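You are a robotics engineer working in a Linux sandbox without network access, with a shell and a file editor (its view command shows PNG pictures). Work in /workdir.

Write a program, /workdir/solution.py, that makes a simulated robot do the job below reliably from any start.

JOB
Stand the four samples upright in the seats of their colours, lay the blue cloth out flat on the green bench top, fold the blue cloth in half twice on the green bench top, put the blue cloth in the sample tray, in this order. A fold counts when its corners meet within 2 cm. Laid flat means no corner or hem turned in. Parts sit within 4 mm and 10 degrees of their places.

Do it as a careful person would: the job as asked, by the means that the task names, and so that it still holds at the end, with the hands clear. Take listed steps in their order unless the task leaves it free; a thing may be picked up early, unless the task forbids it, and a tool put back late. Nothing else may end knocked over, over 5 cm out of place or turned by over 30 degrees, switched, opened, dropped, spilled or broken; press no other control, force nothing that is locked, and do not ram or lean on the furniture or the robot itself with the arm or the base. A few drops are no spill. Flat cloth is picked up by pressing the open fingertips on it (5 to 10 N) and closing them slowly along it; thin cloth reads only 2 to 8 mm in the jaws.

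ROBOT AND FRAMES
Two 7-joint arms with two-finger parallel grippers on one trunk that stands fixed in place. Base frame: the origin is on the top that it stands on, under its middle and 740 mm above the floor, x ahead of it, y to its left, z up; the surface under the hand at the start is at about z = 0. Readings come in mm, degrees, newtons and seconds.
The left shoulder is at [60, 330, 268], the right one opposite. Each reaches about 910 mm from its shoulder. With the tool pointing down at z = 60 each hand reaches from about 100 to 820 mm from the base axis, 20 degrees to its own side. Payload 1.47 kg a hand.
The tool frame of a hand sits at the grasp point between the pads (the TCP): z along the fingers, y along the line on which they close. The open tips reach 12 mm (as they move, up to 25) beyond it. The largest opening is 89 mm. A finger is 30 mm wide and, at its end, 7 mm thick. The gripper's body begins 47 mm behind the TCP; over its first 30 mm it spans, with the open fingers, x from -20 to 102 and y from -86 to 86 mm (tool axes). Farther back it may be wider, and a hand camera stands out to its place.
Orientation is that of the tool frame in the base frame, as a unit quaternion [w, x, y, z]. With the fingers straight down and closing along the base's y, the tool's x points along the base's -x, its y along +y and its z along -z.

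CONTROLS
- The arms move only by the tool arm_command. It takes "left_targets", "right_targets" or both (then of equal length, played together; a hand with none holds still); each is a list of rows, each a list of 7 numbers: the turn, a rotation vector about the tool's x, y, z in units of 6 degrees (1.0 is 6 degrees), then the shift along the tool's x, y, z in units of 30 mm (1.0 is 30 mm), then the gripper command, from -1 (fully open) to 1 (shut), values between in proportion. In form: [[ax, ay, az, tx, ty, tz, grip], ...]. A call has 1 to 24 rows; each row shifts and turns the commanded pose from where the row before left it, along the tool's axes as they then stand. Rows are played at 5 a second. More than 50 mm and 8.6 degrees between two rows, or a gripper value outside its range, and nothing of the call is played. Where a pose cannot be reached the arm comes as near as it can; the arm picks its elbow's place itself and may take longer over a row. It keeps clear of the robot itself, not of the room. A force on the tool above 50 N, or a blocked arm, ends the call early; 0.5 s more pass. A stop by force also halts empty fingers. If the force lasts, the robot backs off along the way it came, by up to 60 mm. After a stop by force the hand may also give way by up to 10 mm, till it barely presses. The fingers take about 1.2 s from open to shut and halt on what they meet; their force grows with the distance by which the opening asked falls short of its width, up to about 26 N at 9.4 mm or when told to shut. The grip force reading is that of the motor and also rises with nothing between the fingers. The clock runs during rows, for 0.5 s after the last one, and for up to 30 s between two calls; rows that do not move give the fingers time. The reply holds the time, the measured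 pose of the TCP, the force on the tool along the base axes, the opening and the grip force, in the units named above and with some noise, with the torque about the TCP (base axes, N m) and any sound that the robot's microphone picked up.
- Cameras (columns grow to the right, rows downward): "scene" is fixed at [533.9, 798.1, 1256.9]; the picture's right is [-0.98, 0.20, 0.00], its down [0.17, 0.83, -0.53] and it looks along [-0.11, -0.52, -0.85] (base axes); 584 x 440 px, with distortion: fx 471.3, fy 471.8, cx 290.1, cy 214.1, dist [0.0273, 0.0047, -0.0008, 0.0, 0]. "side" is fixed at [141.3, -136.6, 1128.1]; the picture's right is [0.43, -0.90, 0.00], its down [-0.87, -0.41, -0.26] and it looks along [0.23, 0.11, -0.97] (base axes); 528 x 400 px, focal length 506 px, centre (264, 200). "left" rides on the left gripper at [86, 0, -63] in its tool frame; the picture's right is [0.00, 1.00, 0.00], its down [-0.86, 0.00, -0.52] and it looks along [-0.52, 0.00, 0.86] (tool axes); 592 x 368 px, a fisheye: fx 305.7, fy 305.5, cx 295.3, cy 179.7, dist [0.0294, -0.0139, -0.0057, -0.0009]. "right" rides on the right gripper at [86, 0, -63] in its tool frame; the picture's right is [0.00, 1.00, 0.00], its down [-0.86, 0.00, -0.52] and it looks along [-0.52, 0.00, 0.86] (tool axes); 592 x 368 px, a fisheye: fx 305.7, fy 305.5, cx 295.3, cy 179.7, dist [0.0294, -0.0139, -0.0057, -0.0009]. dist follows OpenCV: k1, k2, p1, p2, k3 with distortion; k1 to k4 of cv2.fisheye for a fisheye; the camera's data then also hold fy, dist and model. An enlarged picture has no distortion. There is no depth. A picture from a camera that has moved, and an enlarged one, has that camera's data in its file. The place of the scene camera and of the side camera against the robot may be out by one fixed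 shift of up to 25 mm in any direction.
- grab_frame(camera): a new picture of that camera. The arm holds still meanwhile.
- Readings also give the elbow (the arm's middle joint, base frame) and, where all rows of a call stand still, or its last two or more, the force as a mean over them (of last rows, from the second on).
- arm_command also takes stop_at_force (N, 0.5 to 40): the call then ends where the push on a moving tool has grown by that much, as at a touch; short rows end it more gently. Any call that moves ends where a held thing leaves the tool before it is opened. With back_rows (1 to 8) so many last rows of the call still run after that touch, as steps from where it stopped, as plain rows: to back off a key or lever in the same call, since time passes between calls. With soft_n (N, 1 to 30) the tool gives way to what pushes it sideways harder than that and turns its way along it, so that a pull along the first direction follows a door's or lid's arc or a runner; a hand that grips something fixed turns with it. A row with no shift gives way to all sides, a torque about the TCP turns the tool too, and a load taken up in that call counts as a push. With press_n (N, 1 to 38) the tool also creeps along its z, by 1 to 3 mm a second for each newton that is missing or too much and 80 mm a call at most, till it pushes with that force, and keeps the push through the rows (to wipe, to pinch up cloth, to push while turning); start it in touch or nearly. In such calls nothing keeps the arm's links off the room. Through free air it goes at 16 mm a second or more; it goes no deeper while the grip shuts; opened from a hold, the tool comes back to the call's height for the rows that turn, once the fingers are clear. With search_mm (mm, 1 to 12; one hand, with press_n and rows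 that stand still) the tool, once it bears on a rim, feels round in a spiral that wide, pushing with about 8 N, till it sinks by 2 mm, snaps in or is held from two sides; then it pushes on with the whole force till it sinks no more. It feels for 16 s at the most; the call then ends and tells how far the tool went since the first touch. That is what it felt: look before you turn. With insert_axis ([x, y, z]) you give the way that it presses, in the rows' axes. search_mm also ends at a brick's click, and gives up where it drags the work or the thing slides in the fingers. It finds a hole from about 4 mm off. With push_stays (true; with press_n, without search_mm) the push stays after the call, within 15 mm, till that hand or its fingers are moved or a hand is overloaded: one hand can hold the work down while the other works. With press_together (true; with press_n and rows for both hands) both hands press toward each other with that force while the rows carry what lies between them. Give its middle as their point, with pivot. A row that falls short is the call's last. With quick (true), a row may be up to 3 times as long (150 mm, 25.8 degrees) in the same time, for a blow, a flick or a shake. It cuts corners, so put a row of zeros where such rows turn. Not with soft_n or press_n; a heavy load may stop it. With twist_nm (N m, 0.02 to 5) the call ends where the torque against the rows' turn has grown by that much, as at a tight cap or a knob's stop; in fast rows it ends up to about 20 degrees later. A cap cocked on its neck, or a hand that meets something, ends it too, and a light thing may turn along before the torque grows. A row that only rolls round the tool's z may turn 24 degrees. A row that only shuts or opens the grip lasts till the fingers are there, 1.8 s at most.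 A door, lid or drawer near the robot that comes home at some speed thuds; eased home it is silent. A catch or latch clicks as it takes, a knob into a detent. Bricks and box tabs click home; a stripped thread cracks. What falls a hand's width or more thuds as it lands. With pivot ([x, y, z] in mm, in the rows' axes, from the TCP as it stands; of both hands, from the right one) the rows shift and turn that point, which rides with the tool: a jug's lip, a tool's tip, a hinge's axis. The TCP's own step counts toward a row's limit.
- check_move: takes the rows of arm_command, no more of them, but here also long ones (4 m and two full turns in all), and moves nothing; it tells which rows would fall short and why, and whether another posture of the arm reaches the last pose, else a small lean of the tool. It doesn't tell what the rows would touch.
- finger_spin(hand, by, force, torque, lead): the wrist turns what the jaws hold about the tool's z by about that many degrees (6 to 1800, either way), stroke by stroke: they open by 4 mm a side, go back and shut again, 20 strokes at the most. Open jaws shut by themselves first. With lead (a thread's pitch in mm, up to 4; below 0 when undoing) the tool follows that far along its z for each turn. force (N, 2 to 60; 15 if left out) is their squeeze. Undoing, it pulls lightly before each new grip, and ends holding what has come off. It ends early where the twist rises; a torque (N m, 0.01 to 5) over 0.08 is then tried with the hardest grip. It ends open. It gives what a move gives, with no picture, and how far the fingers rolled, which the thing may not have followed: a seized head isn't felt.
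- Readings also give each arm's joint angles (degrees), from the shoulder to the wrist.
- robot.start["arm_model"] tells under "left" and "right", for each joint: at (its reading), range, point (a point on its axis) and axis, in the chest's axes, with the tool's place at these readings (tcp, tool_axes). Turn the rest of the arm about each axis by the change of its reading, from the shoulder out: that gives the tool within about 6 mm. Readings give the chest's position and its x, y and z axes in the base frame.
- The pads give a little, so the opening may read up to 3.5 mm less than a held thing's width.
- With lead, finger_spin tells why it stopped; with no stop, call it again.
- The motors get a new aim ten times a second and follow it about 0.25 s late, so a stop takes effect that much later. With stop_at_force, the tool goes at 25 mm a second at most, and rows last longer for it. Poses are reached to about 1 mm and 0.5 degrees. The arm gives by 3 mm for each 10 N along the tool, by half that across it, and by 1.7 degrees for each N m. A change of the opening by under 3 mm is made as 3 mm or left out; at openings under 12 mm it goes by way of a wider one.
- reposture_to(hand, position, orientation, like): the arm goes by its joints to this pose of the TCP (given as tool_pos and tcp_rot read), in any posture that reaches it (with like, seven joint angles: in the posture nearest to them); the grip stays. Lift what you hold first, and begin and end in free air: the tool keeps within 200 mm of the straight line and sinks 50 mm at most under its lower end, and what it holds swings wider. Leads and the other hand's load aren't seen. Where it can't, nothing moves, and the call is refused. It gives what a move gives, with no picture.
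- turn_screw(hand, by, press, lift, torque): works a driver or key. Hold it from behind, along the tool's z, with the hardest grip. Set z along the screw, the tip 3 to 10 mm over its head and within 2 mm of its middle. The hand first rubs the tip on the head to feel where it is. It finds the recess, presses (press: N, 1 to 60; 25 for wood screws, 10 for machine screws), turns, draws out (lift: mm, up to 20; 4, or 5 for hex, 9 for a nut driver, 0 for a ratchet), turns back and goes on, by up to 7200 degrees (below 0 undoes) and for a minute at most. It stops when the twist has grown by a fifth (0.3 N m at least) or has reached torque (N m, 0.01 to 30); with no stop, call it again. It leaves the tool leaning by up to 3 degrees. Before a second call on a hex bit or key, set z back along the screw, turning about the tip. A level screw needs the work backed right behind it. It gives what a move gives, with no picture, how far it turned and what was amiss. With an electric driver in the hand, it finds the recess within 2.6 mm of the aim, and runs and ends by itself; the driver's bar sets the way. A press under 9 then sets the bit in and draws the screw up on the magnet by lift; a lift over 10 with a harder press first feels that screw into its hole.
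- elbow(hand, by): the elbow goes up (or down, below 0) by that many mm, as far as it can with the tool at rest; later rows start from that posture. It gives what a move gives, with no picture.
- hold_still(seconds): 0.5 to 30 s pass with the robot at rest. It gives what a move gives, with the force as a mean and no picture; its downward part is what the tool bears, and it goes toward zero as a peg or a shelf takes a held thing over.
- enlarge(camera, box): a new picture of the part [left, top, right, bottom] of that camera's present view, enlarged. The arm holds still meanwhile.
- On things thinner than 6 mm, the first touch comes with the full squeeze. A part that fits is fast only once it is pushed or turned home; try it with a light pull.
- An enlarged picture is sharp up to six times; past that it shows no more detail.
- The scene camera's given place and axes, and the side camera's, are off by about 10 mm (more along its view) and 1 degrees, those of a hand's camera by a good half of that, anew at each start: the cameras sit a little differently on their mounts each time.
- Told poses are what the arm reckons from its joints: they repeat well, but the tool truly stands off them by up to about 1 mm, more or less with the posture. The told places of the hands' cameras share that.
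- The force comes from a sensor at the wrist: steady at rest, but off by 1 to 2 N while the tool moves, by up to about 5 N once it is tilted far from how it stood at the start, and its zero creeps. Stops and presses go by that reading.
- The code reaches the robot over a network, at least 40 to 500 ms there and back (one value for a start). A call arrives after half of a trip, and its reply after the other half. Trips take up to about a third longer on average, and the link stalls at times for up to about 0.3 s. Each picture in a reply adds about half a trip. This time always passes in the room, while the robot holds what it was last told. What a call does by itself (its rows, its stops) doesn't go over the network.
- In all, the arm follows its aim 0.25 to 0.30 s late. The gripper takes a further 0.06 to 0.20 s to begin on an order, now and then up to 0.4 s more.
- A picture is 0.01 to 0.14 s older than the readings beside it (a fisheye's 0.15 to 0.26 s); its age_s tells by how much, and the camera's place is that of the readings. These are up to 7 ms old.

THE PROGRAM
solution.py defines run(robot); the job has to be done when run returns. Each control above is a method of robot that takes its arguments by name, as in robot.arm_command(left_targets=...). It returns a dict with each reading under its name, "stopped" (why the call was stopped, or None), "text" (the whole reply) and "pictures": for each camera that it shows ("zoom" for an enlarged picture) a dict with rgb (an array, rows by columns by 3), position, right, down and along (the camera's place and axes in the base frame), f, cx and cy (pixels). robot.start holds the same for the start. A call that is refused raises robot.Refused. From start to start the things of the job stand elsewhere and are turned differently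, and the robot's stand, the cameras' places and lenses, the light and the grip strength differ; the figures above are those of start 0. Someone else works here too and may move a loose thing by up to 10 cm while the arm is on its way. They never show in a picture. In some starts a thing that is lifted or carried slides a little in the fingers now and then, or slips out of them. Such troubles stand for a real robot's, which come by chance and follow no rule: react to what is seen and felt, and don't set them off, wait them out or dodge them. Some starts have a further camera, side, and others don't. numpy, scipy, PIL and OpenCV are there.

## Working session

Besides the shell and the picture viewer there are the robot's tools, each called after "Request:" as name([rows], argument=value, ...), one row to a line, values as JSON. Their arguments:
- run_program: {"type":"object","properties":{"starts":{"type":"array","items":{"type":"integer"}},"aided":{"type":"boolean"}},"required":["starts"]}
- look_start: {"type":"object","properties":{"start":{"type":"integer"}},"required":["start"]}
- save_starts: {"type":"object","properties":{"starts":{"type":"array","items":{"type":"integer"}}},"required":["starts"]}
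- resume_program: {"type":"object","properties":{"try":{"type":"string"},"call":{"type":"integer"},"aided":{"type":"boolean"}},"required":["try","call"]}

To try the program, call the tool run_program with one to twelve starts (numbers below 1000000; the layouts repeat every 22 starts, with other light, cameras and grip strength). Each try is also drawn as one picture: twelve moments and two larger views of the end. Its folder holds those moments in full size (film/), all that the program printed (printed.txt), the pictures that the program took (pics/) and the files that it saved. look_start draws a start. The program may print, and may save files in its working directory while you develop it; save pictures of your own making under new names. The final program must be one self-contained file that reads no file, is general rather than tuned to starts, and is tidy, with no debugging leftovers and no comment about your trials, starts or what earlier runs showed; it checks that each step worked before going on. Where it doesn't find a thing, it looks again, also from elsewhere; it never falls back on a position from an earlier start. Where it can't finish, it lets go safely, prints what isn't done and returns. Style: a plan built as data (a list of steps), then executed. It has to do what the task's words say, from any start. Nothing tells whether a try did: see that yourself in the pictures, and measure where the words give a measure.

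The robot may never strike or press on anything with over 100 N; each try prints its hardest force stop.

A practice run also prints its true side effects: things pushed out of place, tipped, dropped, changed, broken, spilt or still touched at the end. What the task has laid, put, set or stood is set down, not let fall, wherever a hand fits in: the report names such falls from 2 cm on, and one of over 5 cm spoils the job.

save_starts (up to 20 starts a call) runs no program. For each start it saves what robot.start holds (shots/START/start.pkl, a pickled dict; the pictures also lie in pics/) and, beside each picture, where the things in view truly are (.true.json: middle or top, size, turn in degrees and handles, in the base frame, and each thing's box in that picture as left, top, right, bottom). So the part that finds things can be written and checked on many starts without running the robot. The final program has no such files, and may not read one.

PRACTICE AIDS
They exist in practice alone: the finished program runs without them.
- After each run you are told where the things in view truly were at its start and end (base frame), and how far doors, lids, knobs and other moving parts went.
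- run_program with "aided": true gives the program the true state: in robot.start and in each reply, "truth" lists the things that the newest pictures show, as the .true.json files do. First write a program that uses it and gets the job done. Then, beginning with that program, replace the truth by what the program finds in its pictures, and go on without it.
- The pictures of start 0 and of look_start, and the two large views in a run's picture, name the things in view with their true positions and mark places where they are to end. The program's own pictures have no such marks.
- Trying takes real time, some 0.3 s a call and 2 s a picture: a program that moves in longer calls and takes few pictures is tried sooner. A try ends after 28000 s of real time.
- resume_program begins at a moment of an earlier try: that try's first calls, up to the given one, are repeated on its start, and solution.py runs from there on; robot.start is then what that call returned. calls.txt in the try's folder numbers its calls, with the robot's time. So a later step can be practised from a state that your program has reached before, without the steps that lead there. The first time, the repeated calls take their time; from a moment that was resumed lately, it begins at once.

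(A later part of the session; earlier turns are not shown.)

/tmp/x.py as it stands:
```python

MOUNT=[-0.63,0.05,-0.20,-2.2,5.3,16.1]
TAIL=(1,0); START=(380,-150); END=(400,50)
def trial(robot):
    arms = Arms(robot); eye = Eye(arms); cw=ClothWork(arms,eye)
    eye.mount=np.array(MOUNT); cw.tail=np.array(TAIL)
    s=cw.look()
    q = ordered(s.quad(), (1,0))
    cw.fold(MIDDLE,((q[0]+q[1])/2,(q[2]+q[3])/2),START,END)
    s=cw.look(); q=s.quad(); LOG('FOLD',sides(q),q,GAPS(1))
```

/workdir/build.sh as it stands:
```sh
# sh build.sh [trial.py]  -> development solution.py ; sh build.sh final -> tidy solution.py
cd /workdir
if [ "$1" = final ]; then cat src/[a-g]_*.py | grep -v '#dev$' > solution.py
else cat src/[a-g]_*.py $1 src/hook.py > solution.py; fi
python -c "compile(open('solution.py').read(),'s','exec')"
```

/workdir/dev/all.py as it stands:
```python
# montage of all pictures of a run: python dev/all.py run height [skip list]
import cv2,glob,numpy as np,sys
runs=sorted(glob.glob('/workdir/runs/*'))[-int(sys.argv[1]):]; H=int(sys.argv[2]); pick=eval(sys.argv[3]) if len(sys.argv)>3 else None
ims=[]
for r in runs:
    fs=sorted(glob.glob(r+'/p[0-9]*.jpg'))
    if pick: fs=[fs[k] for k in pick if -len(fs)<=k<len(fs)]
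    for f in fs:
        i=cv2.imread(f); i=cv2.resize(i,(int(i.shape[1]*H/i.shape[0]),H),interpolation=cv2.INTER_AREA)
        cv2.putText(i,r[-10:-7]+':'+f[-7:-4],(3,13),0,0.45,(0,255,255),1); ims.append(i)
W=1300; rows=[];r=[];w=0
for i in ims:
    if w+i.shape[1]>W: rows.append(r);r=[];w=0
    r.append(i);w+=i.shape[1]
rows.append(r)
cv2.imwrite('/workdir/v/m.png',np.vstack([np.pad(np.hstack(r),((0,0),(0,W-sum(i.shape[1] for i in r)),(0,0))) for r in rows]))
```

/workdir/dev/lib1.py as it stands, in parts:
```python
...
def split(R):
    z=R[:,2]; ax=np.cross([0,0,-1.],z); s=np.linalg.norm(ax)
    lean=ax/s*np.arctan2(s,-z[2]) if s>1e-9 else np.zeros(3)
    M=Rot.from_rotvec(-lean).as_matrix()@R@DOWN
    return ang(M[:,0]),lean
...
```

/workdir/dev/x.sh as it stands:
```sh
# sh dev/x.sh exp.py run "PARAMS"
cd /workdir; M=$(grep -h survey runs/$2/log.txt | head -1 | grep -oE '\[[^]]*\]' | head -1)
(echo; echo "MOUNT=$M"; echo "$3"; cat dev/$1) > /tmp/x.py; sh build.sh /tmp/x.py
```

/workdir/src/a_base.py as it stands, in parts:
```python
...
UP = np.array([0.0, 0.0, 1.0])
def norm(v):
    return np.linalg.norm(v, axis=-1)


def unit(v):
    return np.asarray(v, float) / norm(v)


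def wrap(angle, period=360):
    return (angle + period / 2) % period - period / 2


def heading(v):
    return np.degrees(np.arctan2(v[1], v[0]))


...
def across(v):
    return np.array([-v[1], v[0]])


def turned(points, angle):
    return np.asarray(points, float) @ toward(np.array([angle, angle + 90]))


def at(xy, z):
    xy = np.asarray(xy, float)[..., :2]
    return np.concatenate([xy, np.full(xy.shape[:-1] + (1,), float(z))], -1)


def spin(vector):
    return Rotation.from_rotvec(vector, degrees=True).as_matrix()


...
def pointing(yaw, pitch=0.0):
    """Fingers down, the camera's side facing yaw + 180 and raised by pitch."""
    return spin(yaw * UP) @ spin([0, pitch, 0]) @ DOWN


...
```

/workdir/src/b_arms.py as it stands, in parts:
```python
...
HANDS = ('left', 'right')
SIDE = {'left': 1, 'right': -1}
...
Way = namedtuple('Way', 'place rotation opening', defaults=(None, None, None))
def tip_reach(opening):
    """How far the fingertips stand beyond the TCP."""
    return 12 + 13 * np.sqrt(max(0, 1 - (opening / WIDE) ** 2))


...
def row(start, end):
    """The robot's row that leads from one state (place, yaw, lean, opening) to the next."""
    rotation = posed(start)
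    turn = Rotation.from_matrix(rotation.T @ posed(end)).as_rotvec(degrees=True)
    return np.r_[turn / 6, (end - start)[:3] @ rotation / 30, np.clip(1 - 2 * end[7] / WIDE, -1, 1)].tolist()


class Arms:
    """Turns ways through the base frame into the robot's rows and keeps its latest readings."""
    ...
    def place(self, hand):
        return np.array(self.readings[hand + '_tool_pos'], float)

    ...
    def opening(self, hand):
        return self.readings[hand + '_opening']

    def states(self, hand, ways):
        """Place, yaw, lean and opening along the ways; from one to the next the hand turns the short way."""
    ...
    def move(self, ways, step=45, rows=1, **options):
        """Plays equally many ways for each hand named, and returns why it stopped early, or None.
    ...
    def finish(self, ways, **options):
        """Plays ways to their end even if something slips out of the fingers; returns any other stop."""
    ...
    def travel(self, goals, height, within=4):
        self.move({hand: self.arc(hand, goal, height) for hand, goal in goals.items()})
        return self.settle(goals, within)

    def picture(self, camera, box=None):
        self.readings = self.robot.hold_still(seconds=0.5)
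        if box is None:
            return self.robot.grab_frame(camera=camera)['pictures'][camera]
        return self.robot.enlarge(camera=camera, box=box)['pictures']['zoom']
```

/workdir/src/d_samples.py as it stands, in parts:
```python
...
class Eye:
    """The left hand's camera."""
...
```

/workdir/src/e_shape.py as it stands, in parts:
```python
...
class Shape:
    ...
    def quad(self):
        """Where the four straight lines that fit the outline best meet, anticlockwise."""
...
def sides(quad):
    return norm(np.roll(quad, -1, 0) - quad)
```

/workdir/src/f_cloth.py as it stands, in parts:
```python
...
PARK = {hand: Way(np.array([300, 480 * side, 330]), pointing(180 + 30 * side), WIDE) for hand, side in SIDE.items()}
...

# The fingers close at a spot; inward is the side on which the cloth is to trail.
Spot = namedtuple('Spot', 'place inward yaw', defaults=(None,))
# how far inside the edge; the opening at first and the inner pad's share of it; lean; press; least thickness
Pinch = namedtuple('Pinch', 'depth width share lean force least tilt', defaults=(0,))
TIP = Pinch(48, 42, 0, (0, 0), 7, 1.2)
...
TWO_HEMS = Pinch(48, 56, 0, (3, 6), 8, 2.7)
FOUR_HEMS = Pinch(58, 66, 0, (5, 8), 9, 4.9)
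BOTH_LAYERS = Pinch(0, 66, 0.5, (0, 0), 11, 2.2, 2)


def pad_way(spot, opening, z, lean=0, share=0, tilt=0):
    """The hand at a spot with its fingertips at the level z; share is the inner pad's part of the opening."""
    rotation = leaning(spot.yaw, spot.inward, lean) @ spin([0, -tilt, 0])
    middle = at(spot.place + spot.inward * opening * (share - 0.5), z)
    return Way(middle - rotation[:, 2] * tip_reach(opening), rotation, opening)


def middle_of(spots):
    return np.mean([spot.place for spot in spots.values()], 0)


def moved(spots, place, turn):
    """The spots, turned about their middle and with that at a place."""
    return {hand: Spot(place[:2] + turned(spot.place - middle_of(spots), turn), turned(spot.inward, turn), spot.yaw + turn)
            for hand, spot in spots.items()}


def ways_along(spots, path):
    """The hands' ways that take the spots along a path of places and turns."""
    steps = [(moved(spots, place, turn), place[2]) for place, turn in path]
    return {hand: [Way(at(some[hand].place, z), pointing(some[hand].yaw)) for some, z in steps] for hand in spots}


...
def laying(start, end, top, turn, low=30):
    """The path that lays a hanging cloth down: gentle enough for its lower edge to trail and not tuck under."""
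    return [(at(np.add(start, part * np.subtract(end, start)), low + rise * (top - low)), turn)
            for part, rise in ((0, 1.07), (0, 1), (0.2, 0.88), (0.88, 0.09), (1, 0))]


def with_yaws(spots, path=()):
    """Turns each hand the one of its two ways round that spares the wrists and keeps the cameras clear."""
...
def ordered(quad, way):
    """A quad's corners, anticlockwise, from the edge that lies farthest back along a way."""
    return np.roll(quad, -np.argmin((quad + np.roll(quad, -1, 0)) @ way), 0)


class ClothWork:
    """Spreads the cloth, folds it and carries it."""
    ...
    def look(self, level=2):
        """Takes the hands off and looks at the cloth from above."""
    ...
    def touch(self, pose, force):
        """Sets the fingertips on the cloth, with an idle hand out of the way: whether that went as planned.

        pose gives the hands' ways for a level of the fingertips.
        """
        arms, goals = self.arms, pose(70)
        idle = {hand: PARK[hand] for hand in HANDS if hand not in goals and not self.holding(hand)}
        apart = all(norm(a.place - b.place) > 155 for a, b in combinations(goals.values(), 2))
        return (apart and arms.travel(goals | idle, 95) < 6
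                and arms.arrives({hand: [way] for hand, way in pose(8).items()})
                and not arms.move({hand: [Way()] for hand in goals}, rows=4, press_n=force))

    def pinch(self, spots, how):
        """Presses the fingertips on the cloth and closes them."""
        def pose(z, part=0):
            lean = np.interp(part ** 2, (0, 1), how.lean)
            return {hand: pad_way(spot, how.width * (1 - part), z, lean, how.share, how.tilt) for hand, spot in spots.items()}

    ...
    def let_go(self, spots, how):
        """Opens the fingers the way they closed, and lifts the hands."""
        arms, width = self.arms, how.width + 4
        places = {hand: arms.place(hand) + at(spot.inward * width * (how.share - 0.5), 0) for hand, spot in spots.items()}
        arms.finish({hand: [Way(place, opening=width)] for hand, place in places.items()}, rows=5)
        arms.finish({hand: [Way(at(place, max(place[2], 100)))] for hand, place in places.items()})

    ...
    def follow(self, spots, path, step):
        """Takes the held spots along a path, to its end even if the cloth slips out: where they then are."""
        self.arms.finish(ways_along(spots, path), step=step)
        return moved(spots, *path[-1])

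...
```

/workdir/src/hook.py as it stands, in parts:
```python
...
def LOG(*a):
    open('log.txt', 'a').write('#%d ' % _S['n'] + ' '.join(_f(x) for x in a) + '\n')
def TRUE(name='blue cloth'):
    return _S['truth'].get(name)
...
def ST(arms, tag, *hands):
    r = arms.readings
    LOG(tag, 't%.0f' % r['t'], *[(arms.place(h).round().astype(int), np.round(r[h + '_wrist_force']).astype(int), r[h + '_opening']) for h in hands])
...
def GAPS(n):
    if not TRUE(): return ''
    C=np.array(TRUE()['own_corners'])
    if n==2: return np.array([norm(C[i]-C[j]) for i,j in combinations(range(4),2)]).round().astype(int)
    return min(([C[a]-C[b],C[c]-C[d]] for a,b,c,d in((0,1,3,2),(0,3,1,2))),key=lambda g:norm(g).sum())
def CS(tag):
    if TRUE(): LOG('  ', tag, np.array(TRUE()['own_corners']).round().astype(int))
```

Request:
resume_program(try="058_start3", call=113, aided=true)

```text
start 3: the program ran to its end; ended at 284 s after 22 calls; force stops 0; side effects: none; picture: runs/070_start3/film.png
truly, at the start (base frame, mm): green handle middle [58.0, 554.0, 30.0], turned -161.0 degrees; red runner middle [31.0, 646.0, 20.0], turned -161.0 degrees; brass ferrule middle [114.0, 680.0, 27.0], turned -161.0 degrees; black end cap middle [141.0, 589.0, 16.0], turned -161.0 degrees; blue cloth middle [171.0, -41.0, 23.0], its own corners [[192.0, -47.0, 9.0], [187.0, -146.0, 29.0], [211.0, -95.0, 53.0], [71.0, 73.0, 2.0]], 23% lying open; green bench top top [295.0, 245.0, 0.0], turned -90.0 degrees; sample tray top [95.0, 599.0, 4.0], turned -161.0 degrees; sample tray middle [85.0, 627.0, 14.0], turned -161.0 degrees
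truly, at the end (base frame, mm): green handle middle [58.0, 554.0, 30.0], turned -161.0 degrees; red runner middle [31.0, 646.0, 20.0], turned -161.0 degrees; brass ferrule middle [114.0, 680.0, 27.0], turned -161.0 degrees; black end cap middle [141.0, 589.0, 16.0], turned -161.0 degrees; blue cloth middle [393.0, -17.0, 2.0], its own corners [[189.0, -68.0, 1.0], [195.0, -71.0, 1.0], [582.0, -112.0, 2.0], [582.0, -104.0, 1.0]], 51% lying open; green bench top top [295.0, 245.0, 0.0], turned -90.0 degrees; sample tray top [95.0, 599.0, 4.0], turned -161.0 degrees
```

```bash
cd /workdir && cat $(ls -d runs/* | tail -1)/log.txt | cut -c1-250; python dev/all.py 1 400 "[1,3]"
```

```text
#5 look 1.04 (((212,153,1),(204,-160,1),(595,-175,1),(604,138,1)),1.00,7.0)
#5 fold {left:([223,-5.1],[-0.03,-1.00],-182) right:([587,-17.4],[-0.03,-1.00],-1.93)} -3.8 172 ((62,68,56),(147,156,141))
#11 pinched t258 ([223,-4,26],[1,0,5],2.0) ([588,-17,25],[-2,-1,8],2.0)
#11    taken [[211,136,1],[207,-142,1],[598,-156,1],[604,120,1]]
#13 laid t265 ([220,68,31],[0,0,1],2.0) ([581,31,32],[0,0,0],2.0)
#13    laid [[189,-69,1],[195,-72,1],[582,-112,2],[582,-104,1]]
#22 look 0.52 (((189,-68,1),(195,-71,1),(582,-112,2),(582,-104,1)),0.51,14.0)
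#22 FOLD [392,156,395,158] [[191,-74.4],[581,-115],[598,40.4],[205,82.9]] ([-6.0,3.0,0.00],[0.00,8.0,-1.00])
#22 END real 74
```

View /workdir/v/m.png

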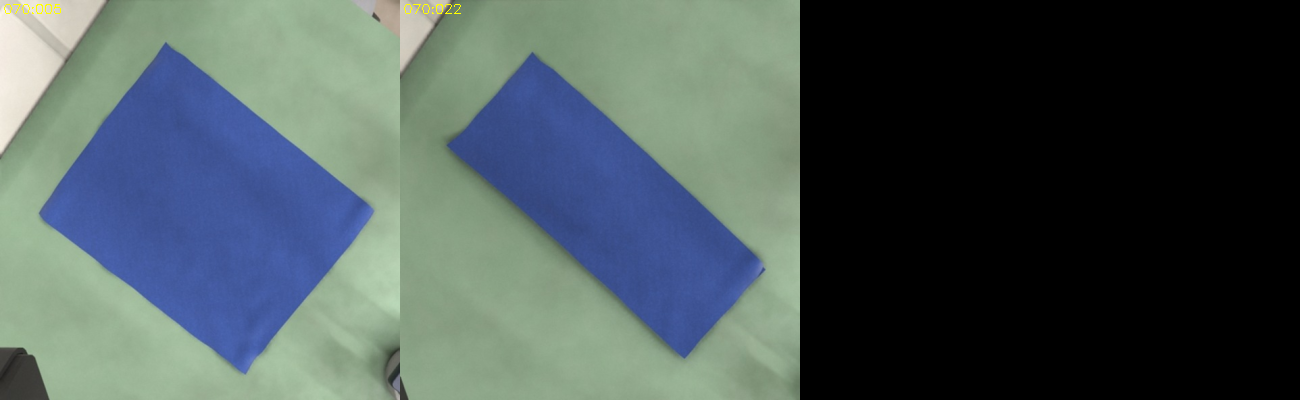

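```bash
cd /workdir && tail -2 runs/070_start3/calls.txt | cut -c1-100; cat > dev/e41.py <<'E'
def trial(robot):
    arms = Arms(robot); eye = Eye(arms); cw=ClothWork(arms,eye)
    eye.mount=np.array(MOUNT)
    s=cw.look()
    q = ordered(s.quad(), (1,0)); along=unit(q[2]+q[3]-q[0]-q[1]); mid=q.mean(0)+OFF*along+SIDEW*across(along)
    how=Pinch(*HOW); top=196-how.width/2+34
    start,end=np.array(START,float),np.array(END,float); turn=wrap(heading(end-start)-heading(along),180)
    spots={HAND:Spot(mid,-unit(turned(end-start,-turn)))}
    path=[(at(mid,0.6*top),0),(at(mid,1.04*top),0),*laying(start,end,top,turn,34)]
    spots=with_yaws(spots,path)
    if cw.pinch(spots,how):
        sp=cw.follow(spots,path[:3],20); ST(arms,'hangs',HAND); CS('hangs'); arms.picture(HAND)
        spots=cw.follow(spots,path[3:],20); ST(arms,'laid',HAND); CS('laid'); arms.picture(HAND)
        cw.let_go(spots,how._replace(width=32,share=0))
    s=cw.look(); q=s.quad(); LOG('FOLD',sides(q),GAPS(2))
E
sh dev/x.sh e41.py 042_start3 "HAND='right'; OFF=0; SIDEW=0; START=(300,-30); END=(530,-30); HOW=(0,62,0.5,(0,0),9,2.7)"
```

```text
134 283.5 s hold_still
135 283.7 s enlarge
```

Request:
resume_program(try="070_start3", call=135, aided=true)

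```text
start 3: the program ran to its end; ended at 329 s after 24 calls; force stops 0; side effects: none; picture: runs/071_start3/film.png
truly, at the start (base frame, mm): green handle middle [58.0, 554.0, 30.0], turned -161.0 degrees; red runner middle [31.0, 646.0, 20.0], turned -161.0 degrees; brass ferrule middle [114.0, 680.0, 27.0], turned -161.0 degrees; black end cap middle [141.0, 589.0, 16.0], turned -161.0 degrees; blue cloth middle [171.0, -41.0, 23.0], its own corners [[192.0, -47.0, 9.0], [187.0, -146.0, 29.0], [211.0, -95.0, 53.0], [71.0, 73.0, 2.0]], 23% lying open; green bench top top [295.0, 245.0, 0.0], turned -90.0 degrees; sample tray top [95.0, 599.0, 4.0], turned -161.0 degrees; sample tray middle [85.0, 627.0, 14.0], turned -161.0 degrees
truly, at the end (base frame, mm): green handle middle [58.0, 554.0, 30.0], turned -161.0 degrees; red runner middle [31.0, 646.0, 20.0], turned -161.0 degrees; brass ferrule middle [114.0, 680.0, 27.0], turned -161.0 degrees; black end cap middle [141.0, 589.0, 16.0], turned -161.0 degrees; blue cloth middle [456.0, -32.0, 6.0], its own corners [[362.0, -109.0, 1.0], [364.0, -92.0, 3.0], [390.0, -119.0, 1.0], [386.0, -82.0, 1.0]], 25% lying open; green bench top top [295.0, 245.0, 0.0], turned -90.0 degrees; sample tray top [95.0, 599.0, 4.0], turned -161.0 degrees
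```

```bash
cd /workdir && cat $(ls -d runs/* | tail -1)/log.txt | cut -c1-250; python dev/all.py 1 300 "[2,3,5]"
```

```text
#5 look 0.52 (((189,-68,1),(195,-71,1),(582,-112,2),(582,-104,1)),0.51,14.0)
#10 pinched t306 ([395,-16,26],[0,-1,10],4.9)
#11 hangs t309 ([299,-32,205],[0,0,-1],3.2)
#11    hangs [[300,-99,1],[290,-84,14],[301,-106,20],[312,-88,4]]
#14 laid t315 ([530,-30,36],[-1,0,0],4.0)
#14    laid [[363,-109,1],[364,-92,4],[390,-119,1],[386,-82,1]]
#24 look 0.25 (((362,-109,1),(364,-92,3),(390,-119,1),(386,-82,1)),0.25,30.0)
#24 FOLD [159,199,150,191] [17,30,36,38,24,37]
#24 END real 191
```

View /workdir/v/m.png

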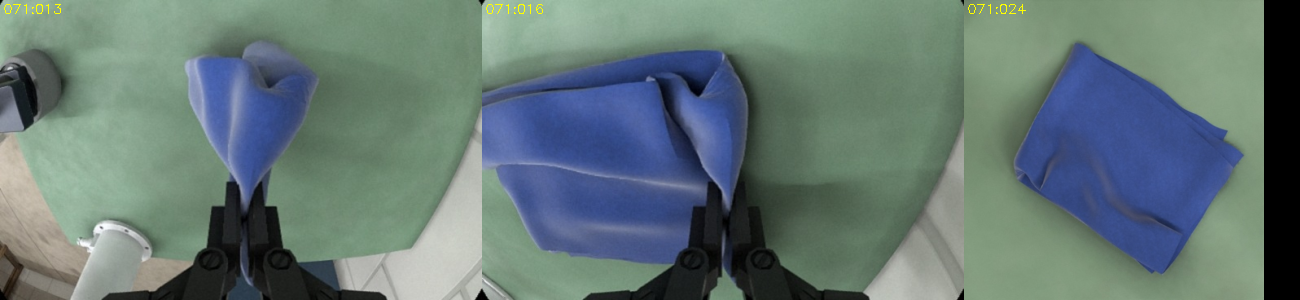

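```bash
cd /workdir && python - <<'E'
p='src/f_cloth.py'; s=open(p).read()
s=s.replace('''# The fingers close at a spot; inward is the side on which the cloth is to trail.
Spot = namedtuple('Spot', 'place inward yaw', defaults=(None,))''','''# The fingers close at a spot; inward is the side on which the cloth is to trail; tilt lowers the camera's side.
Spot = namedtuple('Spot', 'place inward yaw tilt', defaults=(None, 0))''')
s=s.replace("'depth width share lean force least tilt', defaults=(0,))","'depth width share lean force least')")
s=s.replace("Pinch(0, 66, 0.5, (0, 0), 11, 2.2, 2)","Pinch(0, 62, 0.5, (0, 0), 9, 2.7)")
s=s.replace("def pad_way(spot, opening, z, lean=0, share=0, tilt=0):","def pad_way(spot, opening, z, lean=0, share=0):")
s=s.replace("spin([0, -tilt, 0])","spin([0, -spot.tilt, 0])")
s=s.replace("how.share, how.tilt)","how.share)")
s=s.replace('''    return {hand: Spot(place[:2] + turned(spot.place - middle_of(spots), turn), turned(spot.inward, turn), spot.yaw + turn)
            for hand, spot in spots.items()}''','''    return {hand: Spot(place[:2] + turned(spot.place - middle_of(spots), turn), turned(spot.inward, turn),
                       spot.yaw + turn, spot.tilt) for hand, spot in spots.items()}''')
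s=s.replace('''    return {hand: [Way(at(some[hand].place, z), pointing(some[hand].yaw)) for some, z in steps] for hand in spots}''','''    return {hand: [pad_way(some[hand], 0, z - tip_reach(0))._replace(opening=None) for some, z in steps] for hand in spots}''')
s=s.replace("apart = all(norm(a.place - b.place) > 155 for a, b in combinations(goals.values(), 2))","apart = all(norm(a.place - b.place - 200 * (a.rotation - b.rotation)[:, 2]) > 155\n                    for a, b in combinations(goals.values(), 2))")
open(p,'w').write(s)
E
cat > dev/e42.py <<'E'
def trial(robot):
    arms = Arms(robot); eye = Eye(arms); cw=ClothWork(arms,eye)
    arms.travel({'left':Way(np.array([400,200,120.]),pointing(270),60),'right':Way(np.array([400,-200,120.]),pointing(90),60)},200)
    for tilt in (0,5,8,12,16):
      for x in (400,):
        ways={h:[pad_way(Spot(np.array([x,SIDE[h]*d/2]),np.array([1.,0]),180+90*SIDE[h],tilt),60,60,share=0.5) for d in (400,310,230,170,160,150,140,130,120,110,100,90,80)] for h in HANDS}
        T={}
        for h in HANDS:
            st=arms.states(h,ways[h]); T[h+'_targets']=[row(a,b) for a,b in zip(st,st[1:])]
        LOG(tilt,x,robot.check_move(**T)['text'][:420])
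E
sh dev/x.sh e42.py 042_start3 ""
```

```text
(no output)
```

Request:
resume_program(try="070_start3", call=135, aided=true)

```text
start 3: the program ran to its end; ended at 291 s after 7 calls; force stops 0; side effects: none; picture: runs/072_start3/film.png
truly, at the start (base frame, mm): green handle middle [58.0, 554.0, 30.0], turned -161.0 degrees; red runner middle [31.0, 646.0, 20.0], turned -161.0 degrees; brass ferrule middle [114.0, 680.0, 27.0], turned -161.0 degrees; black end cap middle [141.0, 589.0, 16.0], turned -161.0 degrees; blue cloth middle [171.0, -41.0, 23.0], its own corners [[192.0, -47.0, 9.0], [187.0, -146.0, 29.0], [211.0, -95.0, 53.0], [71.0, 73.0, 2.0]], 23% lying open; green bench top top [295.0, 245.0, 0.0], turned -90.0 degrees; sample tray top [95.0, 599.0, 4.0], turned -161.0 degrees; sample tray middle [85.0, 627.0, 14.0], turned -161.0 degrees
truly, at the end (base frame, mm): green handle middle [58.0, 554.0, 30.0], turned -161.0 degrees; red runner middle [31.0, 646.0, 20.0], turned -161.0 degrees; brass ferrule middle [114.0, 680.0, 27.0], turned -161.0 degrees; black end cap middle [141.0, 589.0, 16.0], turned -161.0 degrees; blue cloth middle [393.0, -17.0, 2.0], its own corners [[189.0, -68.0, 1.0], [195.0, -71.0, 1.0], [582.0, -112.0, 2.0], [582.0, -104.0, 1.0]], 51% lying open; green bench top top [295.0, 245.0, 0.0], turned -90.0 degrees; sample tray top [95.0, 599.0, 4.0], turned -161.0 degrees
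```

```bash
cd /workdir && cat $(ls -d runs/* | tail -1)/log.txt | cut -c1-500
```

```text
#3 0 400 every row is in reach
#4 5 400 every row is in reach
#5 8 400 every row is in reach
#6 12 400 every row is in reach
#7 16 400 every row is in reach
#7 END real 12
```

```bash
cd /workdir && cat > dev/e42.py <<'E'
def trial(robot):
    arms = Arms(robot); eye = Eye(arms); cw=ClothWork(arms,eye)
    arms.travel({'left':Way(np.array([400,200,120.]),pointing(270),60),'right':Way(np.array([400,-200,120.]),pointing(90),60)},200)
    for tilt,x in ((0,400),(6,400),(12,400),(6,300),(6,540),(12,540)):
        W=lambda d:{h:[pad_way(Spot(np.array([x,SIDE[h]*d/2]),np.array([1.,0]),180+90*SIDE[h],tilt),60,60,share=0.5)] for h in HANDS}
        arms.move(W(260)); arms.move(W(175))
        st=arms.move(W(50),step=4,stop_at_force=4)
        LOG(tilt,x,st,norm(arms.place('left')-arms.place('right')),[l for l in arms.readings['text'].split(chr(10)) if 'short' in l][:1])
        if tilt==0: arms.picture('scene',[150,100,400,300])
        arms.move(W(260))
E
sh dev/x.sh e42.py 042_start3 ""
```

```text
(no output)
```

Request:
resume_program(try="070_start3", call=135, aided=true)

```text
start 3: the program ran to its end; ended at 333 s after 28 calls; force stops 0; side effects: none; picture: runs/073_start3/film.png
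truly, at the start (base frame, mm): green handle middle [58.0, 554.0, 30.0], turned -161.0 degrees; red runner middle [31.0, 646.0, 20.0], turned -161.0 degrees; brass ferrule middle [114.0, 680.0, 27.0], turned -161.0 degrees; black end cap middle [141.0, 589.0, 16.0], turned -161.0 degrees; blue cloth middle [171.0, -41.0, 23.0], its own corners [[192.0, -47.0, 9.0], [187.0, -146.0, 29.0], [211.0, -95.0, 53.0], [71.0, 73.0, 2.0]], 23% lying open; green bench top top [295.0, 245.0, 0.0], turned -90.0 degrees; sample tray top [95.0, 599.0, 4.0], turned -161.0 degrees; sample tray middle [85.0, 627.0, 14.0], turned -161.0 degrees
truly, at the end (base frame, mm): green handle middle [58.0, 554.0, 30.0], turned -161.0 degrees; red runner middle [31.0, 646.0, 20.0], turned -161.0 degrees; brass ferrule middle [114.0, 680.0, 27.0], turned -161.0 degrees; black end cap middle [141.0, 589.0, 16.0], turned -161.0 degrees; blue cloth middle [393.0, -17.0, 2.0], its own corners [[189.0, -68.0, 1.0], [195.0, -71.0, 1.0], [582.0, -112.0, 2.0], [582.0, -104.0, 1.0]], 51% lying open; green bench top top [295.0, 245.0, 0.0], turned -90.0 degrees; sample tray top [95.0, 599.0, 4.0], turned -161.0 degrees
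```

```bash
cd /workdir && cat $(ls -d runs/* | tail -1)/log.txt | cut -c1-500; python dev/all.py 1 500
```

```text
#5 0 400 stopped in row 11 (left hand): the force on the tool changed by as much as was asked (hand on the other arm); the commanded pose now lies on the row's line, as far along as the tool got 109 ()
#11 6 400 stopped in row 13 (left hand): the force on the tool changed by as much as was asked (hand on the other arm); the commanded pose now lies on the row's line, as far along as the tool got 92.1 ()
#15 12 400 stopped in row 16 (left hand): the force on the tool changed by as much as was asked (hand on the other arm); the commanded pose now lies on the row's line, as far along as the tool got 73.2 ()
#19 6 300 stopped in row 14 (left hand): the force on the tool changed by as much as was asked (hand on the other arm); the commanded pose now lies on the row's line, as far along as the tool got 91.8 ()
#23 6 540 stopped in row 13 (left hand): the force on the tool changed by as much as was asked (hand on the other arm); the commanded pose now lies on the row's line, as far along as the tool got 91.3 ()
#27 12 540 stopped in row 16 (right hand): the force on the tool changed by as much as was asked (hand on the other arm); the commanded pose now lies on the row's line, as far along as the tool got 73.2 ()
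#28 END real 48
```

View /workdir/v/m.png

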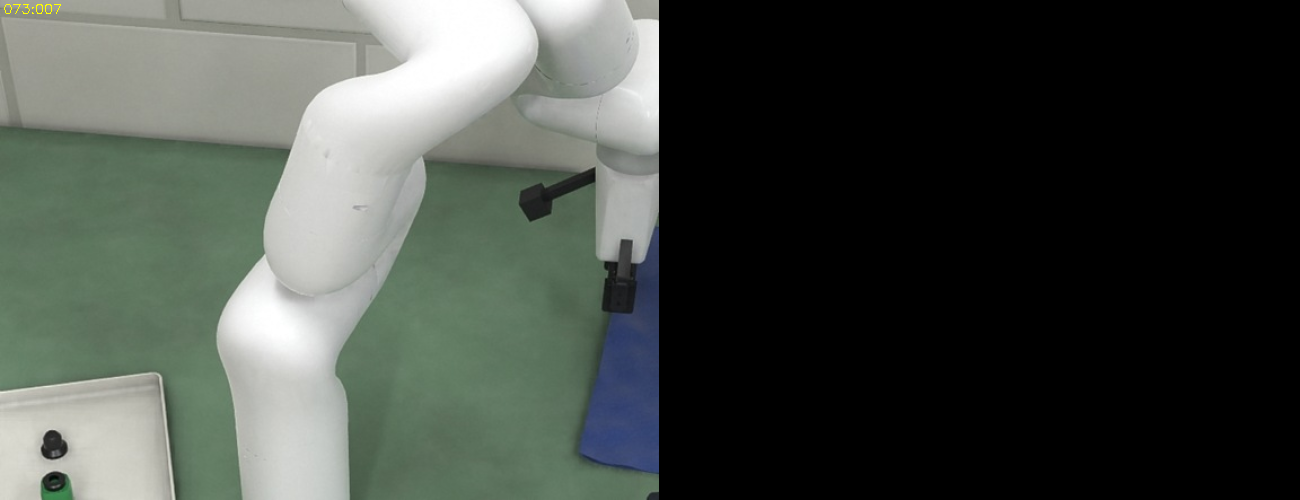

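```bash
cd /workdir && sed -i 's/\[:, 2\]) > 155/[:, 2]) > 135/' src/f_cloth.py && cat > dev/e43.py <<'E'
def trial(robot):
    arms = Arms(robot); eye = Eye(arms); cw=ClothWork(arms,eye)
    eye.mount=np.array(MOUNT)
    s=cw.look()
    q = ordered(s.quad(), (1,0)); along=unit(q[2]+q[3]-q[0]-q[1]); mid=q.mean(0)+OFF*along
    how=Pinch(*HOW); top=196-how.width/2+34
    start,end=np.array(START,float),np.array(END,float); turn=wrap(heading(end-start)-heading(along),180)
    inw=-unit(turned(end-start,-turn))
    spots={h:Spot(mid+SIDE[h]*HALF*across(along),inw,heading(along)-90*SIDE[h],TILT) for h in HANDS}
    path=[(at(mid,0.6*top),0),(at(mid,1.04*top),0),*laying(start,end,top,turn,H)]
    if cw.pinch(spots,how):
        sp=cw.follow(spots,path[:3],20); ST(arms,'hangs',*HANDS); CS('hangs')
        spots=cw.follow(spots,path[3:],20); ST(arms,'laid',*HANDS); CS('laid'); arms.picture('right')
        cw.let_go(spots,how._replace(width=32,share=0))
    s=cw.look(); q=s.quad(); LOG('FOLD',sides(q),GAPS(2))
E
sh dev/x.sh e43.py 042_start3 "HALF=63; TILT=3; OFF=0; H=36; START=(300,-30); END=(530,-30); HOW=(0,62,0.5,(0,0),9,2.7)"
```

```text
(no output)
```

Request:
resume_program(try="070_start3", call=135, aided=true)

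```text
start 3: the program ran to its end; ended at 332 s after 24 calls; force stops 0; side effects: none; picture: runs/074_start3/film.png
truly, at the start (base frame, mm): green handle middle [58.0, 554.0, 30.0], turned -161.0 degrees; red runner middle [31.0, 646.0, 20.0], turned -161.0 degrees; brass ferrule middle [114.0, 680.0, 27.0], turned -161.0 degrees; black end cap middle [141.0, 589.0, 16.0], turned -161.0 degrees; blue cloth middle [171.0, -41.0, 23.0], its own corners [[192.0, -47.0, 9.0], [187.0, -146.0, 29.0], [211.0, -95.0, 53.0], [71.0, 73.0, 2.0]], 23% lying open; green bench top top [295.0, 245.0, 0.0], turned -90.0 degrees; sample tray top [95.0, 599.0, 4.0], turned -161.0 degrees; sample tray middle [85.0, 627.0, 14.0], turned -161.0 degrees
truly, at the end (base frame, mm): green handle middle [58.0, 554.0, 30.0], turned -161.0 degrees; red runner middle [31.0, 646.0, 20.0], turned -161.0 degrees; brass ferrule middle [114.0, 680.0, 27.0], turned -161.0 degrees; black end cap middle [141.0, 589.0, 16.0], turned -161.0 degrees; blue cloth middle [452.0, -43.0, 4.0], its own corners [[335.0, -92.0, 8.0], [371.0, -124.0, 1.0], [382.0, -134.0, 1.0], [372.0, -125.0, 1.0]], 28% lying open; green bench top top [295.0, 245.0, 0.0], turned -90.0 degrees; sample tray top [95.0, 599.0, 4.0], turned -161.0 degrees
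```

```bash
cd /workdir && cat $(ls -d runs/* | tail -1)/log.txt | cut -c1-250; python dev/all.py 1 400 "[2,4]"
```

```text
#5 look 0.52 (((189,-68,1),(195,-71,1),(582,-112,2),(582,-104,1)),0.51,14.0)
#11 pinched t308 ([401,46,27],[0,0,11],3.6) ([388,-80,27],[0,1,8],4.0)
#12 hangs t312 ([298,37,206],[0,0,0],3.2) ([299,-96,207],[0,0,-1],3.6)
#12    hangs [[310,-90,1],[296,-124,31],[315,-132,20],[319,-122,16]]
#13 laid t316 ([530,34,36],[0,0,1],3.6) ([529,-93,35],[-1,0,1],3.6)
#13    laid [[335,-92,9],[371,-124,1],[382,-134,1],[372,-125,1]]
#24 look 0.28 (((335,-92,8),(371,-124,1),(382,-134,1),(372,-125,1)),0.28,31.0)
#24 FOLD [224,159,199,178] [49,63,50,15,1,13]
#24 END real 123
```

View /workdir/v/m.png

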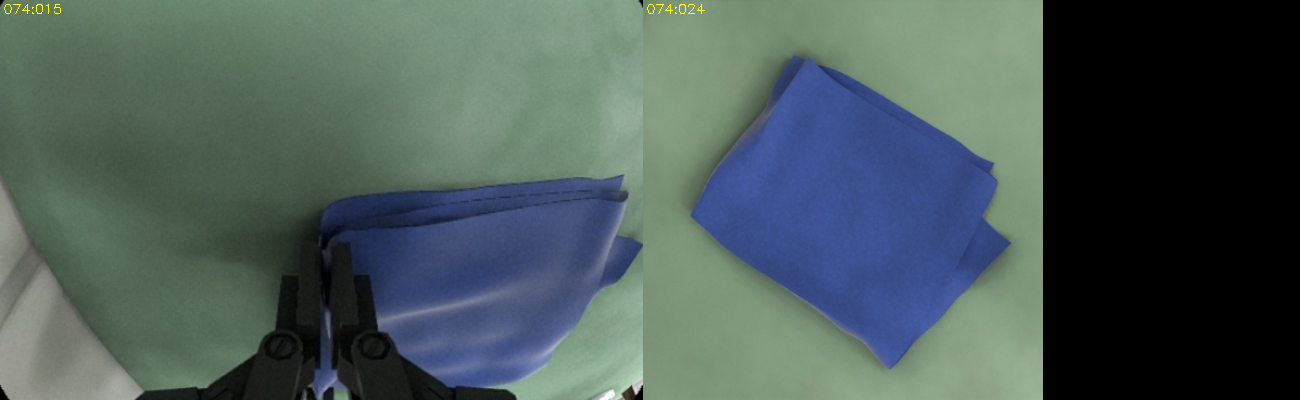

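```bash
cd /workdir && cat > dev/e39.py <<'E'
ARC = ((0.1, 0.25), (0.3, 0.7), (0.5, 0.97), (0.62, 0.94), (0.74, 0.84), (0.85, 0.66), (0.94, 0.4), (0.985, 0.18),(1,0))
def trial(robot):
    arms = Arms(robot); eye = Eye(arms); cw=ClothWork(arms,eye)
    eye.mount=np.array(MOUNT)
    s=cw.look()
    q = ordered(s.quad(), WAY)     # q0,q1 the gripped edge
    along=unit(q[1]-q[0]); inw=across(along); how=TWO_HEMS._replace(**HOW); mid=(q[0]+q[1])/2; far=(q[2]+q[3])/2
    ly=along*np.sign(along[1])
    spots={h:Spot(mid+SIDE[h]*HALF*ly+how.depth*inw,inw,heading(-SIDE[h]*ly),TILT) for h in HANDS}
    start=middle_of(spots); end=far-SHORT*inw; R=norm(end-start)/2; turn=wrap(heading(q[2]-q[3])-heading(along))
    path=[(at(start+p*(end-start),26+r*R+H*p),turn*p) for p,r in ARC]
    def REL(tag):
        C=np.array(TRUE()['own_corners']); LOG(tag,np.c_[(C[:,:2]-far)@np.array([inw,along]).T,C[:,2]].round().astype(int))
    if cw.pinch(spots,how):
        spots=cw.follow(spots,path,20); ST(arms,'landed',*HANDS); REL('landed'); arms.picture('right')
        arms.finish({h:[Way(arms.place(h)+at(inw*OPEN/2,0),opening=OPEN)] for h in HANDS},rows=6); REL('opened'); arms.picture('right')
        if SWEEP: arms.finish({h:[Way(arms.place(h)+at(inw*SWEEP,RISE))] for h in HANDS},step=6); REL('swept')
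        arms.finish({h:[Way(arms.place(h)+70*UP)] for h in HANDS},step=15); REL('lifted')
    s=cw.look(); q=s.quad(); LOG('FOLD',sides(q),GAPS(2))
E
sh dev/x.sh e39.py 042_start3 "WAY=(-1,0); HALF=62; TILT=2; SHORT=62; H=10; OPEN=70; SWEEP=45; RISE=0; HOW=dict(depth=62,width=70,lean=(3,8),force=7,least=2.7)"
```

```text
(no output)
```

Request:
resume_program(try="070_start3", call=135, aided=true)

```text
start 3: the program ran to its end; ended at 329 s after 27 calls; force stops 0; side effects: none; picture: runs/075_start3/film.png
truly, at the start (base frame, mm): green handle middle [58.0, 554.0, 30.0], turned -161.0 degrees; red runner middle [31.0, 646.0, 20.0], turned -161.0 degrees; brass ferrule middle [114.0, 680.0, 27.0], turned -161.0 degrees; black end cap middle [141.0, 589.0, 16.0], turned -161.0 degrees; blue cloth middle [171.0, -41.0, 23.0], its own corners [[192.0, -47.0, 9.0], [187.0, -146.0, 29.0], [211.0, -95.0, 53.0], [71.0, 73.0, 2.0]], 23% lying open; green bench top top [295.0, 245.0, 0.0], turned -90.0 degrees; sample tray top [95.0, 599.0, 4.0], turned -161.0 degrees; sample tray middle [85.0, 627.0, 14.0], turned -161.0 degrees
truly, at the end (base frame, mm): green handle middle [58.0, 554.0, 30.0], turned -161.0 degrees; red runner middle [31.0, 646.0, 20.0], turned -161.0 degrees; brass ferrule middle [114.0, 680.0, 27.0], turned -161.0 degrees; black end cap middle [141.0, 589.0, 16.0], turned -161.0 degrees; blue cloth middle [297.0, -5.0, 4.0], its own corners [[190.0, -69.0, 1.0], [195.0, -72.0, 1.0], [247.0, -71.0, 4.0], [307.0, -59.0, 19.0]], 26% lying open; green bench top top [295.0, 245.0, 0.0], turned -90.0 degrees; sample tray top [95.0, 599.0, 4.0], turned -161.0 degrees
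```

```bash
cd /workdir && cat $(ls -d runs/* | tail -1)/log.txt | cut -c1-250; python dev/all.py 1 300 "[2,3,5]"
```

```text
#5 look 0.52 (((189,-68,1),(195,-71,1),(582,-112,2),(582,-104,1)),0.51,14.0)
#11 pinched t302 ([539,31,26],[1,-1,7],4.3) ([527,-92,27],[3,0,9],11.2)
#13 landed t308 ([267,59,38],[-1,-2,7],4.0) ([253,-66,36],[0,0,-1],11.2)
#13 landed [[0,-73,1],[-7,-76,1],[-67,-72,10],[-114,-53,19]]
#16 opened [[0,-73,1],[-5,-76,1],[-69,-67,4],[-114,-52,19]]
#19 swept [[0,-73,1],[-5,-76,1],[-57,-69,4],[-115,-51,19]]
#20 lifted [[0,-73,1],[-5,-76,1],[-57,-69,4],[-115,-51,19]]
#27 look 0.26 (((190,-69,1),(195,-72,1),(247,-71,4),(307,-59,19)),0.26,34.0)
#27 FOLD [194,159,194,157] [6,57,119,52,114,63]
#27 END real 96
```

View /workdir/v/m.png

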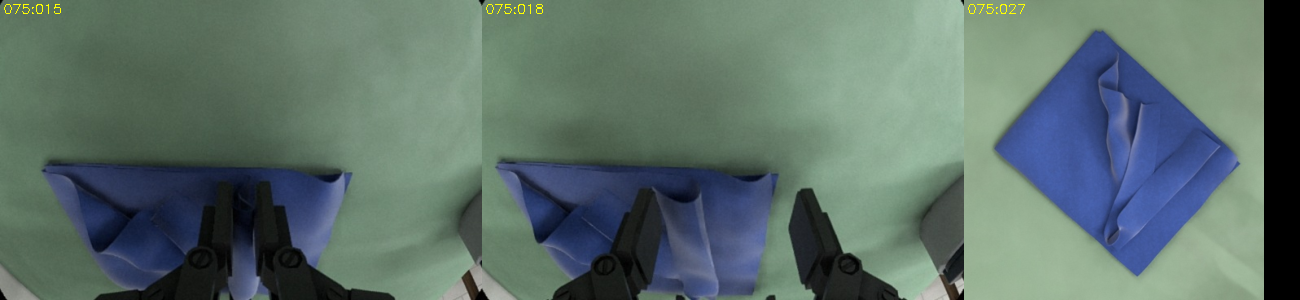

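```bash
cd /workdir && cat > dev/e44.py <<'E'
def trial(robot):
    arms = Arms(robot); eye = Eye(arms); cw=ClothWork(arms,eye)
    arms.travel({'left':PARK['left']},200)
    C=lambda:np.array(TRUE()['own_corners'])[:,:2]
    for k,(w,F,rows,tilt,inset) in enumerate(TESTS):
        arms.picture('scene') if k==0 else None
        c=C(); along=unit(c[2]+c[3]-c[0]-c[1]); n=across(along)
        edge=min(c[:2]@n)*(1-(.5+(k-2)*45.2/392))+min(c[2:]@n)*(.5+(k-2)*45.2/392)
        u=(c[2]+c[3])/2@along-196+(k-2)*45.2
        spot=Spot(u*along+(edge+inset)*n,-along,heading(n),tilt); sp={'right':spot}
        pose=lambda z,part=0:{'right':pad_way(spot,w*(1-part),z,0,0.5)}
        cw.touch(pose,F); c0=C(); z=arms.place('right')[2]
        arms.finish({'right':[pose(0,p)['right']._replace(place=at(pose(0,p)['right'].place,z)) for p in np.linspace(0,1,7)[1:]]},press_n=F,rows=rows)
        arms.move({'right':[Way()]}); o=arms.opening('right'); d=(C()-c0)@along
        arms.finish({'right':[Way(arms.place('right')+25*UP)]},step=12); o2=arms.opening('right'); arms.picture('right'); nn=_S['n']
        arms.finish({'right':[Way(arms.place('right')-25*UP)]},step=12)
        LOG('TEST',nn,(w,F,rows,tilt,inset),o,o2,'T',d[[1,2]].round().astype(int),'B',d[[0,3]].round().astype(int))
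        arms.finish({'right':[pose(0,p)['right']._replace(place=at(pose(0,p)['right'].place,z)) for p in np.linspace(1,-0.1,7)[1:]]},press_n=4)
        arms.finish({'right':[Way(arms.place('right')+60*UP)]})
    arms.picture('right')
E
sh dev/x.sh e44.py 042_start3 "TESTS=[(36,9,1,0,15),(36,9,4,0,15),(36,4,2,0,15),(36,9,2,12,18),(62,9,4,0,15)]"
```

```text
(no output)
```

Request:
resume_program(try="070_start3", call=135, aided=true)

```text
start 3: the program ran to its end; ended at 405 s after 60 calls; force stops 0; side effects: none; picture: runs/076_start3/film.png
truly, at the start (base frame, mm): green handle middle [58.0, 554.0, 30.0], turned -161.0 degrees; red runner middle [31.0, 646.0, 20.0], turned -161.0 degrees; brass ferrule middle [114.0, 680.0, 27.0], turned -161.0 degrees; black end cap middle [141.0, 589.0, 16.0], turned -161.0 degrees; blue cloth middle [171.0, -41.0, 23.0], its own corners [[192.0, -47.0, 9.0], [187.0, -146.0, 29.0], [211.0, -95.0, 53.0], [71.0, 73.0, 2.0]], 23% lying open; green bench top top [295.0, 245.0, 0.0], turned -90.0 degrees; sample tray top [95.0, 599.0, 4.0], turned -161.0 degrees; sample tray middle [85.0, 627.0, 14.0], turned -161.0 degrees
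truly, at the end (base frame, mm): green handle middle [58.0, 554.0, 30.0], turned -161.0 degrees; red runner middle [31.0, 646.0, 20.0], turned -161.0 degrees; brass ferrule middle [114.0, 680.0, 27.0], turned -161.0 degrees; black end cap middle [141.0, 589.0, 16.0], turned -161.0 degrees; blue cloth middle [380.0, -48.0, 4.0], its own corners [[198.0, -93.0, 1.0], [215.0, -107.0, 1.0], [506.0, -189.0, 4.0], [565.0, -115.0, 12.0]], 50% lying open; green bench top top [295.0, 245.0, 0.0], turned -90.0 degrees; sample tray top [95.0, 599.0, 4.0], turned -161.0 degrees; sample tray middle [85.0, 627.0, 14.0], turned -161.0 degrees
```

```bash
cd /workdir && cat $(ls -d runs/* | tail -1)/log.txt | cut -c1-250; sh dev/x.sh e44.py 042_start3 "TESTS=[(62,4,2,0,15),(62,9,2,12,18),(62,9,1,0,5),(46,12,2,25,18),(46,2.5,2,0,15)]"
```

```text
#12 TEST 11 (36,9,1,0,15) 7.2 1.60 T [20,-23] B [13,-7]
#23 TEST 22 (36,9,4,0,15) 2.0 2.0 T [16,-14] B [16,-4]
#34 TEST 33 (36,4,2,0,15) 2.0 2.0 T [-1,-14] B [0,-5]
#45 TEST 44 (36,9,2,12,18) 0.00 0.00 T [0,-1] B [0,-1]
#56 TEST 55 (62,9,4,0,15) 2.3 2.3 T [0,-40] B [0,-1]
#60 END real 283
```

Request:
resume_program(try="070_start3", call=135, aided=true)

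```text
start 3: the program ran to its end; ended at 400 s after 63 calls; force stops 0; side effects: none; picture: runs/077_start3/film.png
truly, at the start (base frame, mm): green handle middle [58.0, 554.0, 30.0], turned -161.0 degrees; red runner middle [31.0, 646.0, 20.0], turned -161.0 degrees; brass ferrule middle [114.0, 680.0, 27.0], turned -161.0 degrees; black end cap middle [141.0, 589.0, 16.0], turned -161.0 degrees; blue cloth middle [171.0, -41.0, 23.0], its own corners [[192.0, -47.0, 9.0], [187.0, -146.0, 29.0], [211.0, -95.0, 53.0], [71.0, 73.0, 2.0]], 23% lying open; green bench top top [295.0, 245.0, 0.0], turned -90.0 degrees; sample tray top [95.0, 599.0, 4.0], turned -161.0 degrees; sample tray middle [85.0, 627.0, 14.0], turned -161.0 degrees
truly, at the end (base frame, mm): green handle middle [58.0, 554.0, 30.0], turned -161.0 degrees; red runner middle [31.0, 646.0, 20.0], turned -161.0 degrees; brass ferrule middle [114.0, 680.0, 27.0], turned -161.0 degrees; black end cap middle [141.0, 589.0, 16.0], turned -161.0 degrees; blue cloth middle [371.0, -38.0, 5.0], its own corners [[205.0, -96.0, 1.0], [212.0, -98.0, 2.0], [510.0, -159.0, 1.0], [524.0, -141.0, 1.0]], 45% lying open; green bench top top [295.0, 245.0, 0.0], turned -90.0 degrees; sample tray top [95.0, 599.0, 4.0], turned -161.0 degrees; sample tray middle [85.0, 627.0, 14.0], turned -161.0 degrees
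```

```bash
cd /workdir && cat $(ls -d runs/* | tail -1)/log.txt | cut -c1-250; python dev/all.py 2 160 "[1,2,3,4,5]"
```

```text
#12 TEST 11 (62,4,2,0,15) 12.1 12.1 T [32,-21] B [26,-20]
#23 TEST 22 (62,9,2,12,18) 7.6 7.6 T [31,-29] B [33,-28]
#34 TEST 33 (62,9,1,0,5) 2.3 2.3 T [32,-5] B [32,-2]
#40   STOPPED stopped in row 3 (right hand): the held thing left the tool; the commanded pose is now the measured one
#41   STOPPED stopped in row 6 (right hand): the held thing left the tool; the commanded pose is now the measured one
#42   STOPPED stopped in row 5 (right hand): the held thing left the tool; the commanded pose is now the measured one
#48 TEST 47 (46,12,2,25,18) 0.00 0.00 T [0,0] B [0,0]
#59 TEST 58 (46,2.5,2,0,15) 4.0 4.0 T [0,-30] B [0,-22]
#63 END real 383
```

View /workdir/v/m.png

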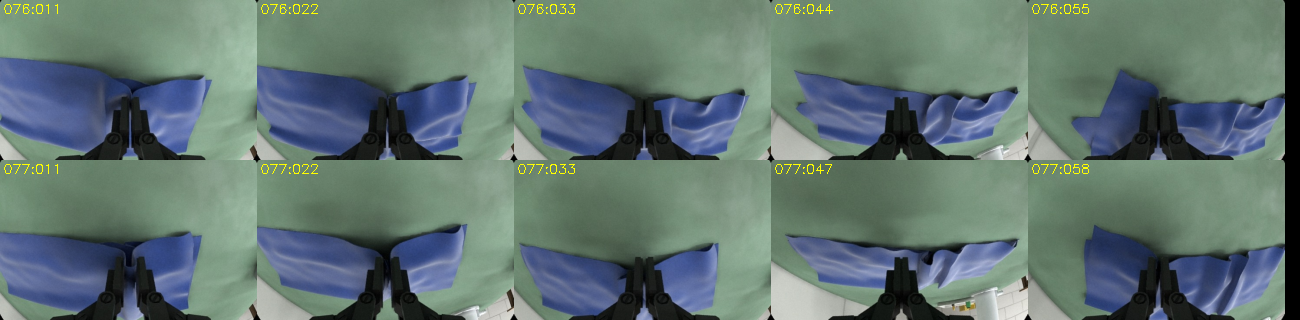

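```bash
cd /workdir && ls shots | tr '\n' ' '; python - <<'E'
import cv2,numpy as np,glob,json
ims=[]
for s in range(22):
    f=glob.glob(f'shots/{s}/pics/*scene.png')
    if not f: continue
    i=cv2.imread(f[0]); i=cv2.resize(i,(260,196),interpolation=cv2.INTER_AREA); cv2.putText(i,str(s),(3,14),0,0.5,(0,255,255),2); ims.append(i)
while len(ims)%5: ims.append(0*ims[0])
cv2.imwrite('v/m.png',np.vstack([np.hstack(ims[k:k+5]) for k in range(0,len(ims),5)]))
E
```

```text
0 1 10 11 12 13 14 15 16 17 18 19 2 20 21 22 23 24 25 26 27 28 29 3 30 31 32 33 34 35 36 37 38 39 4 5 6 7 8 9 
```

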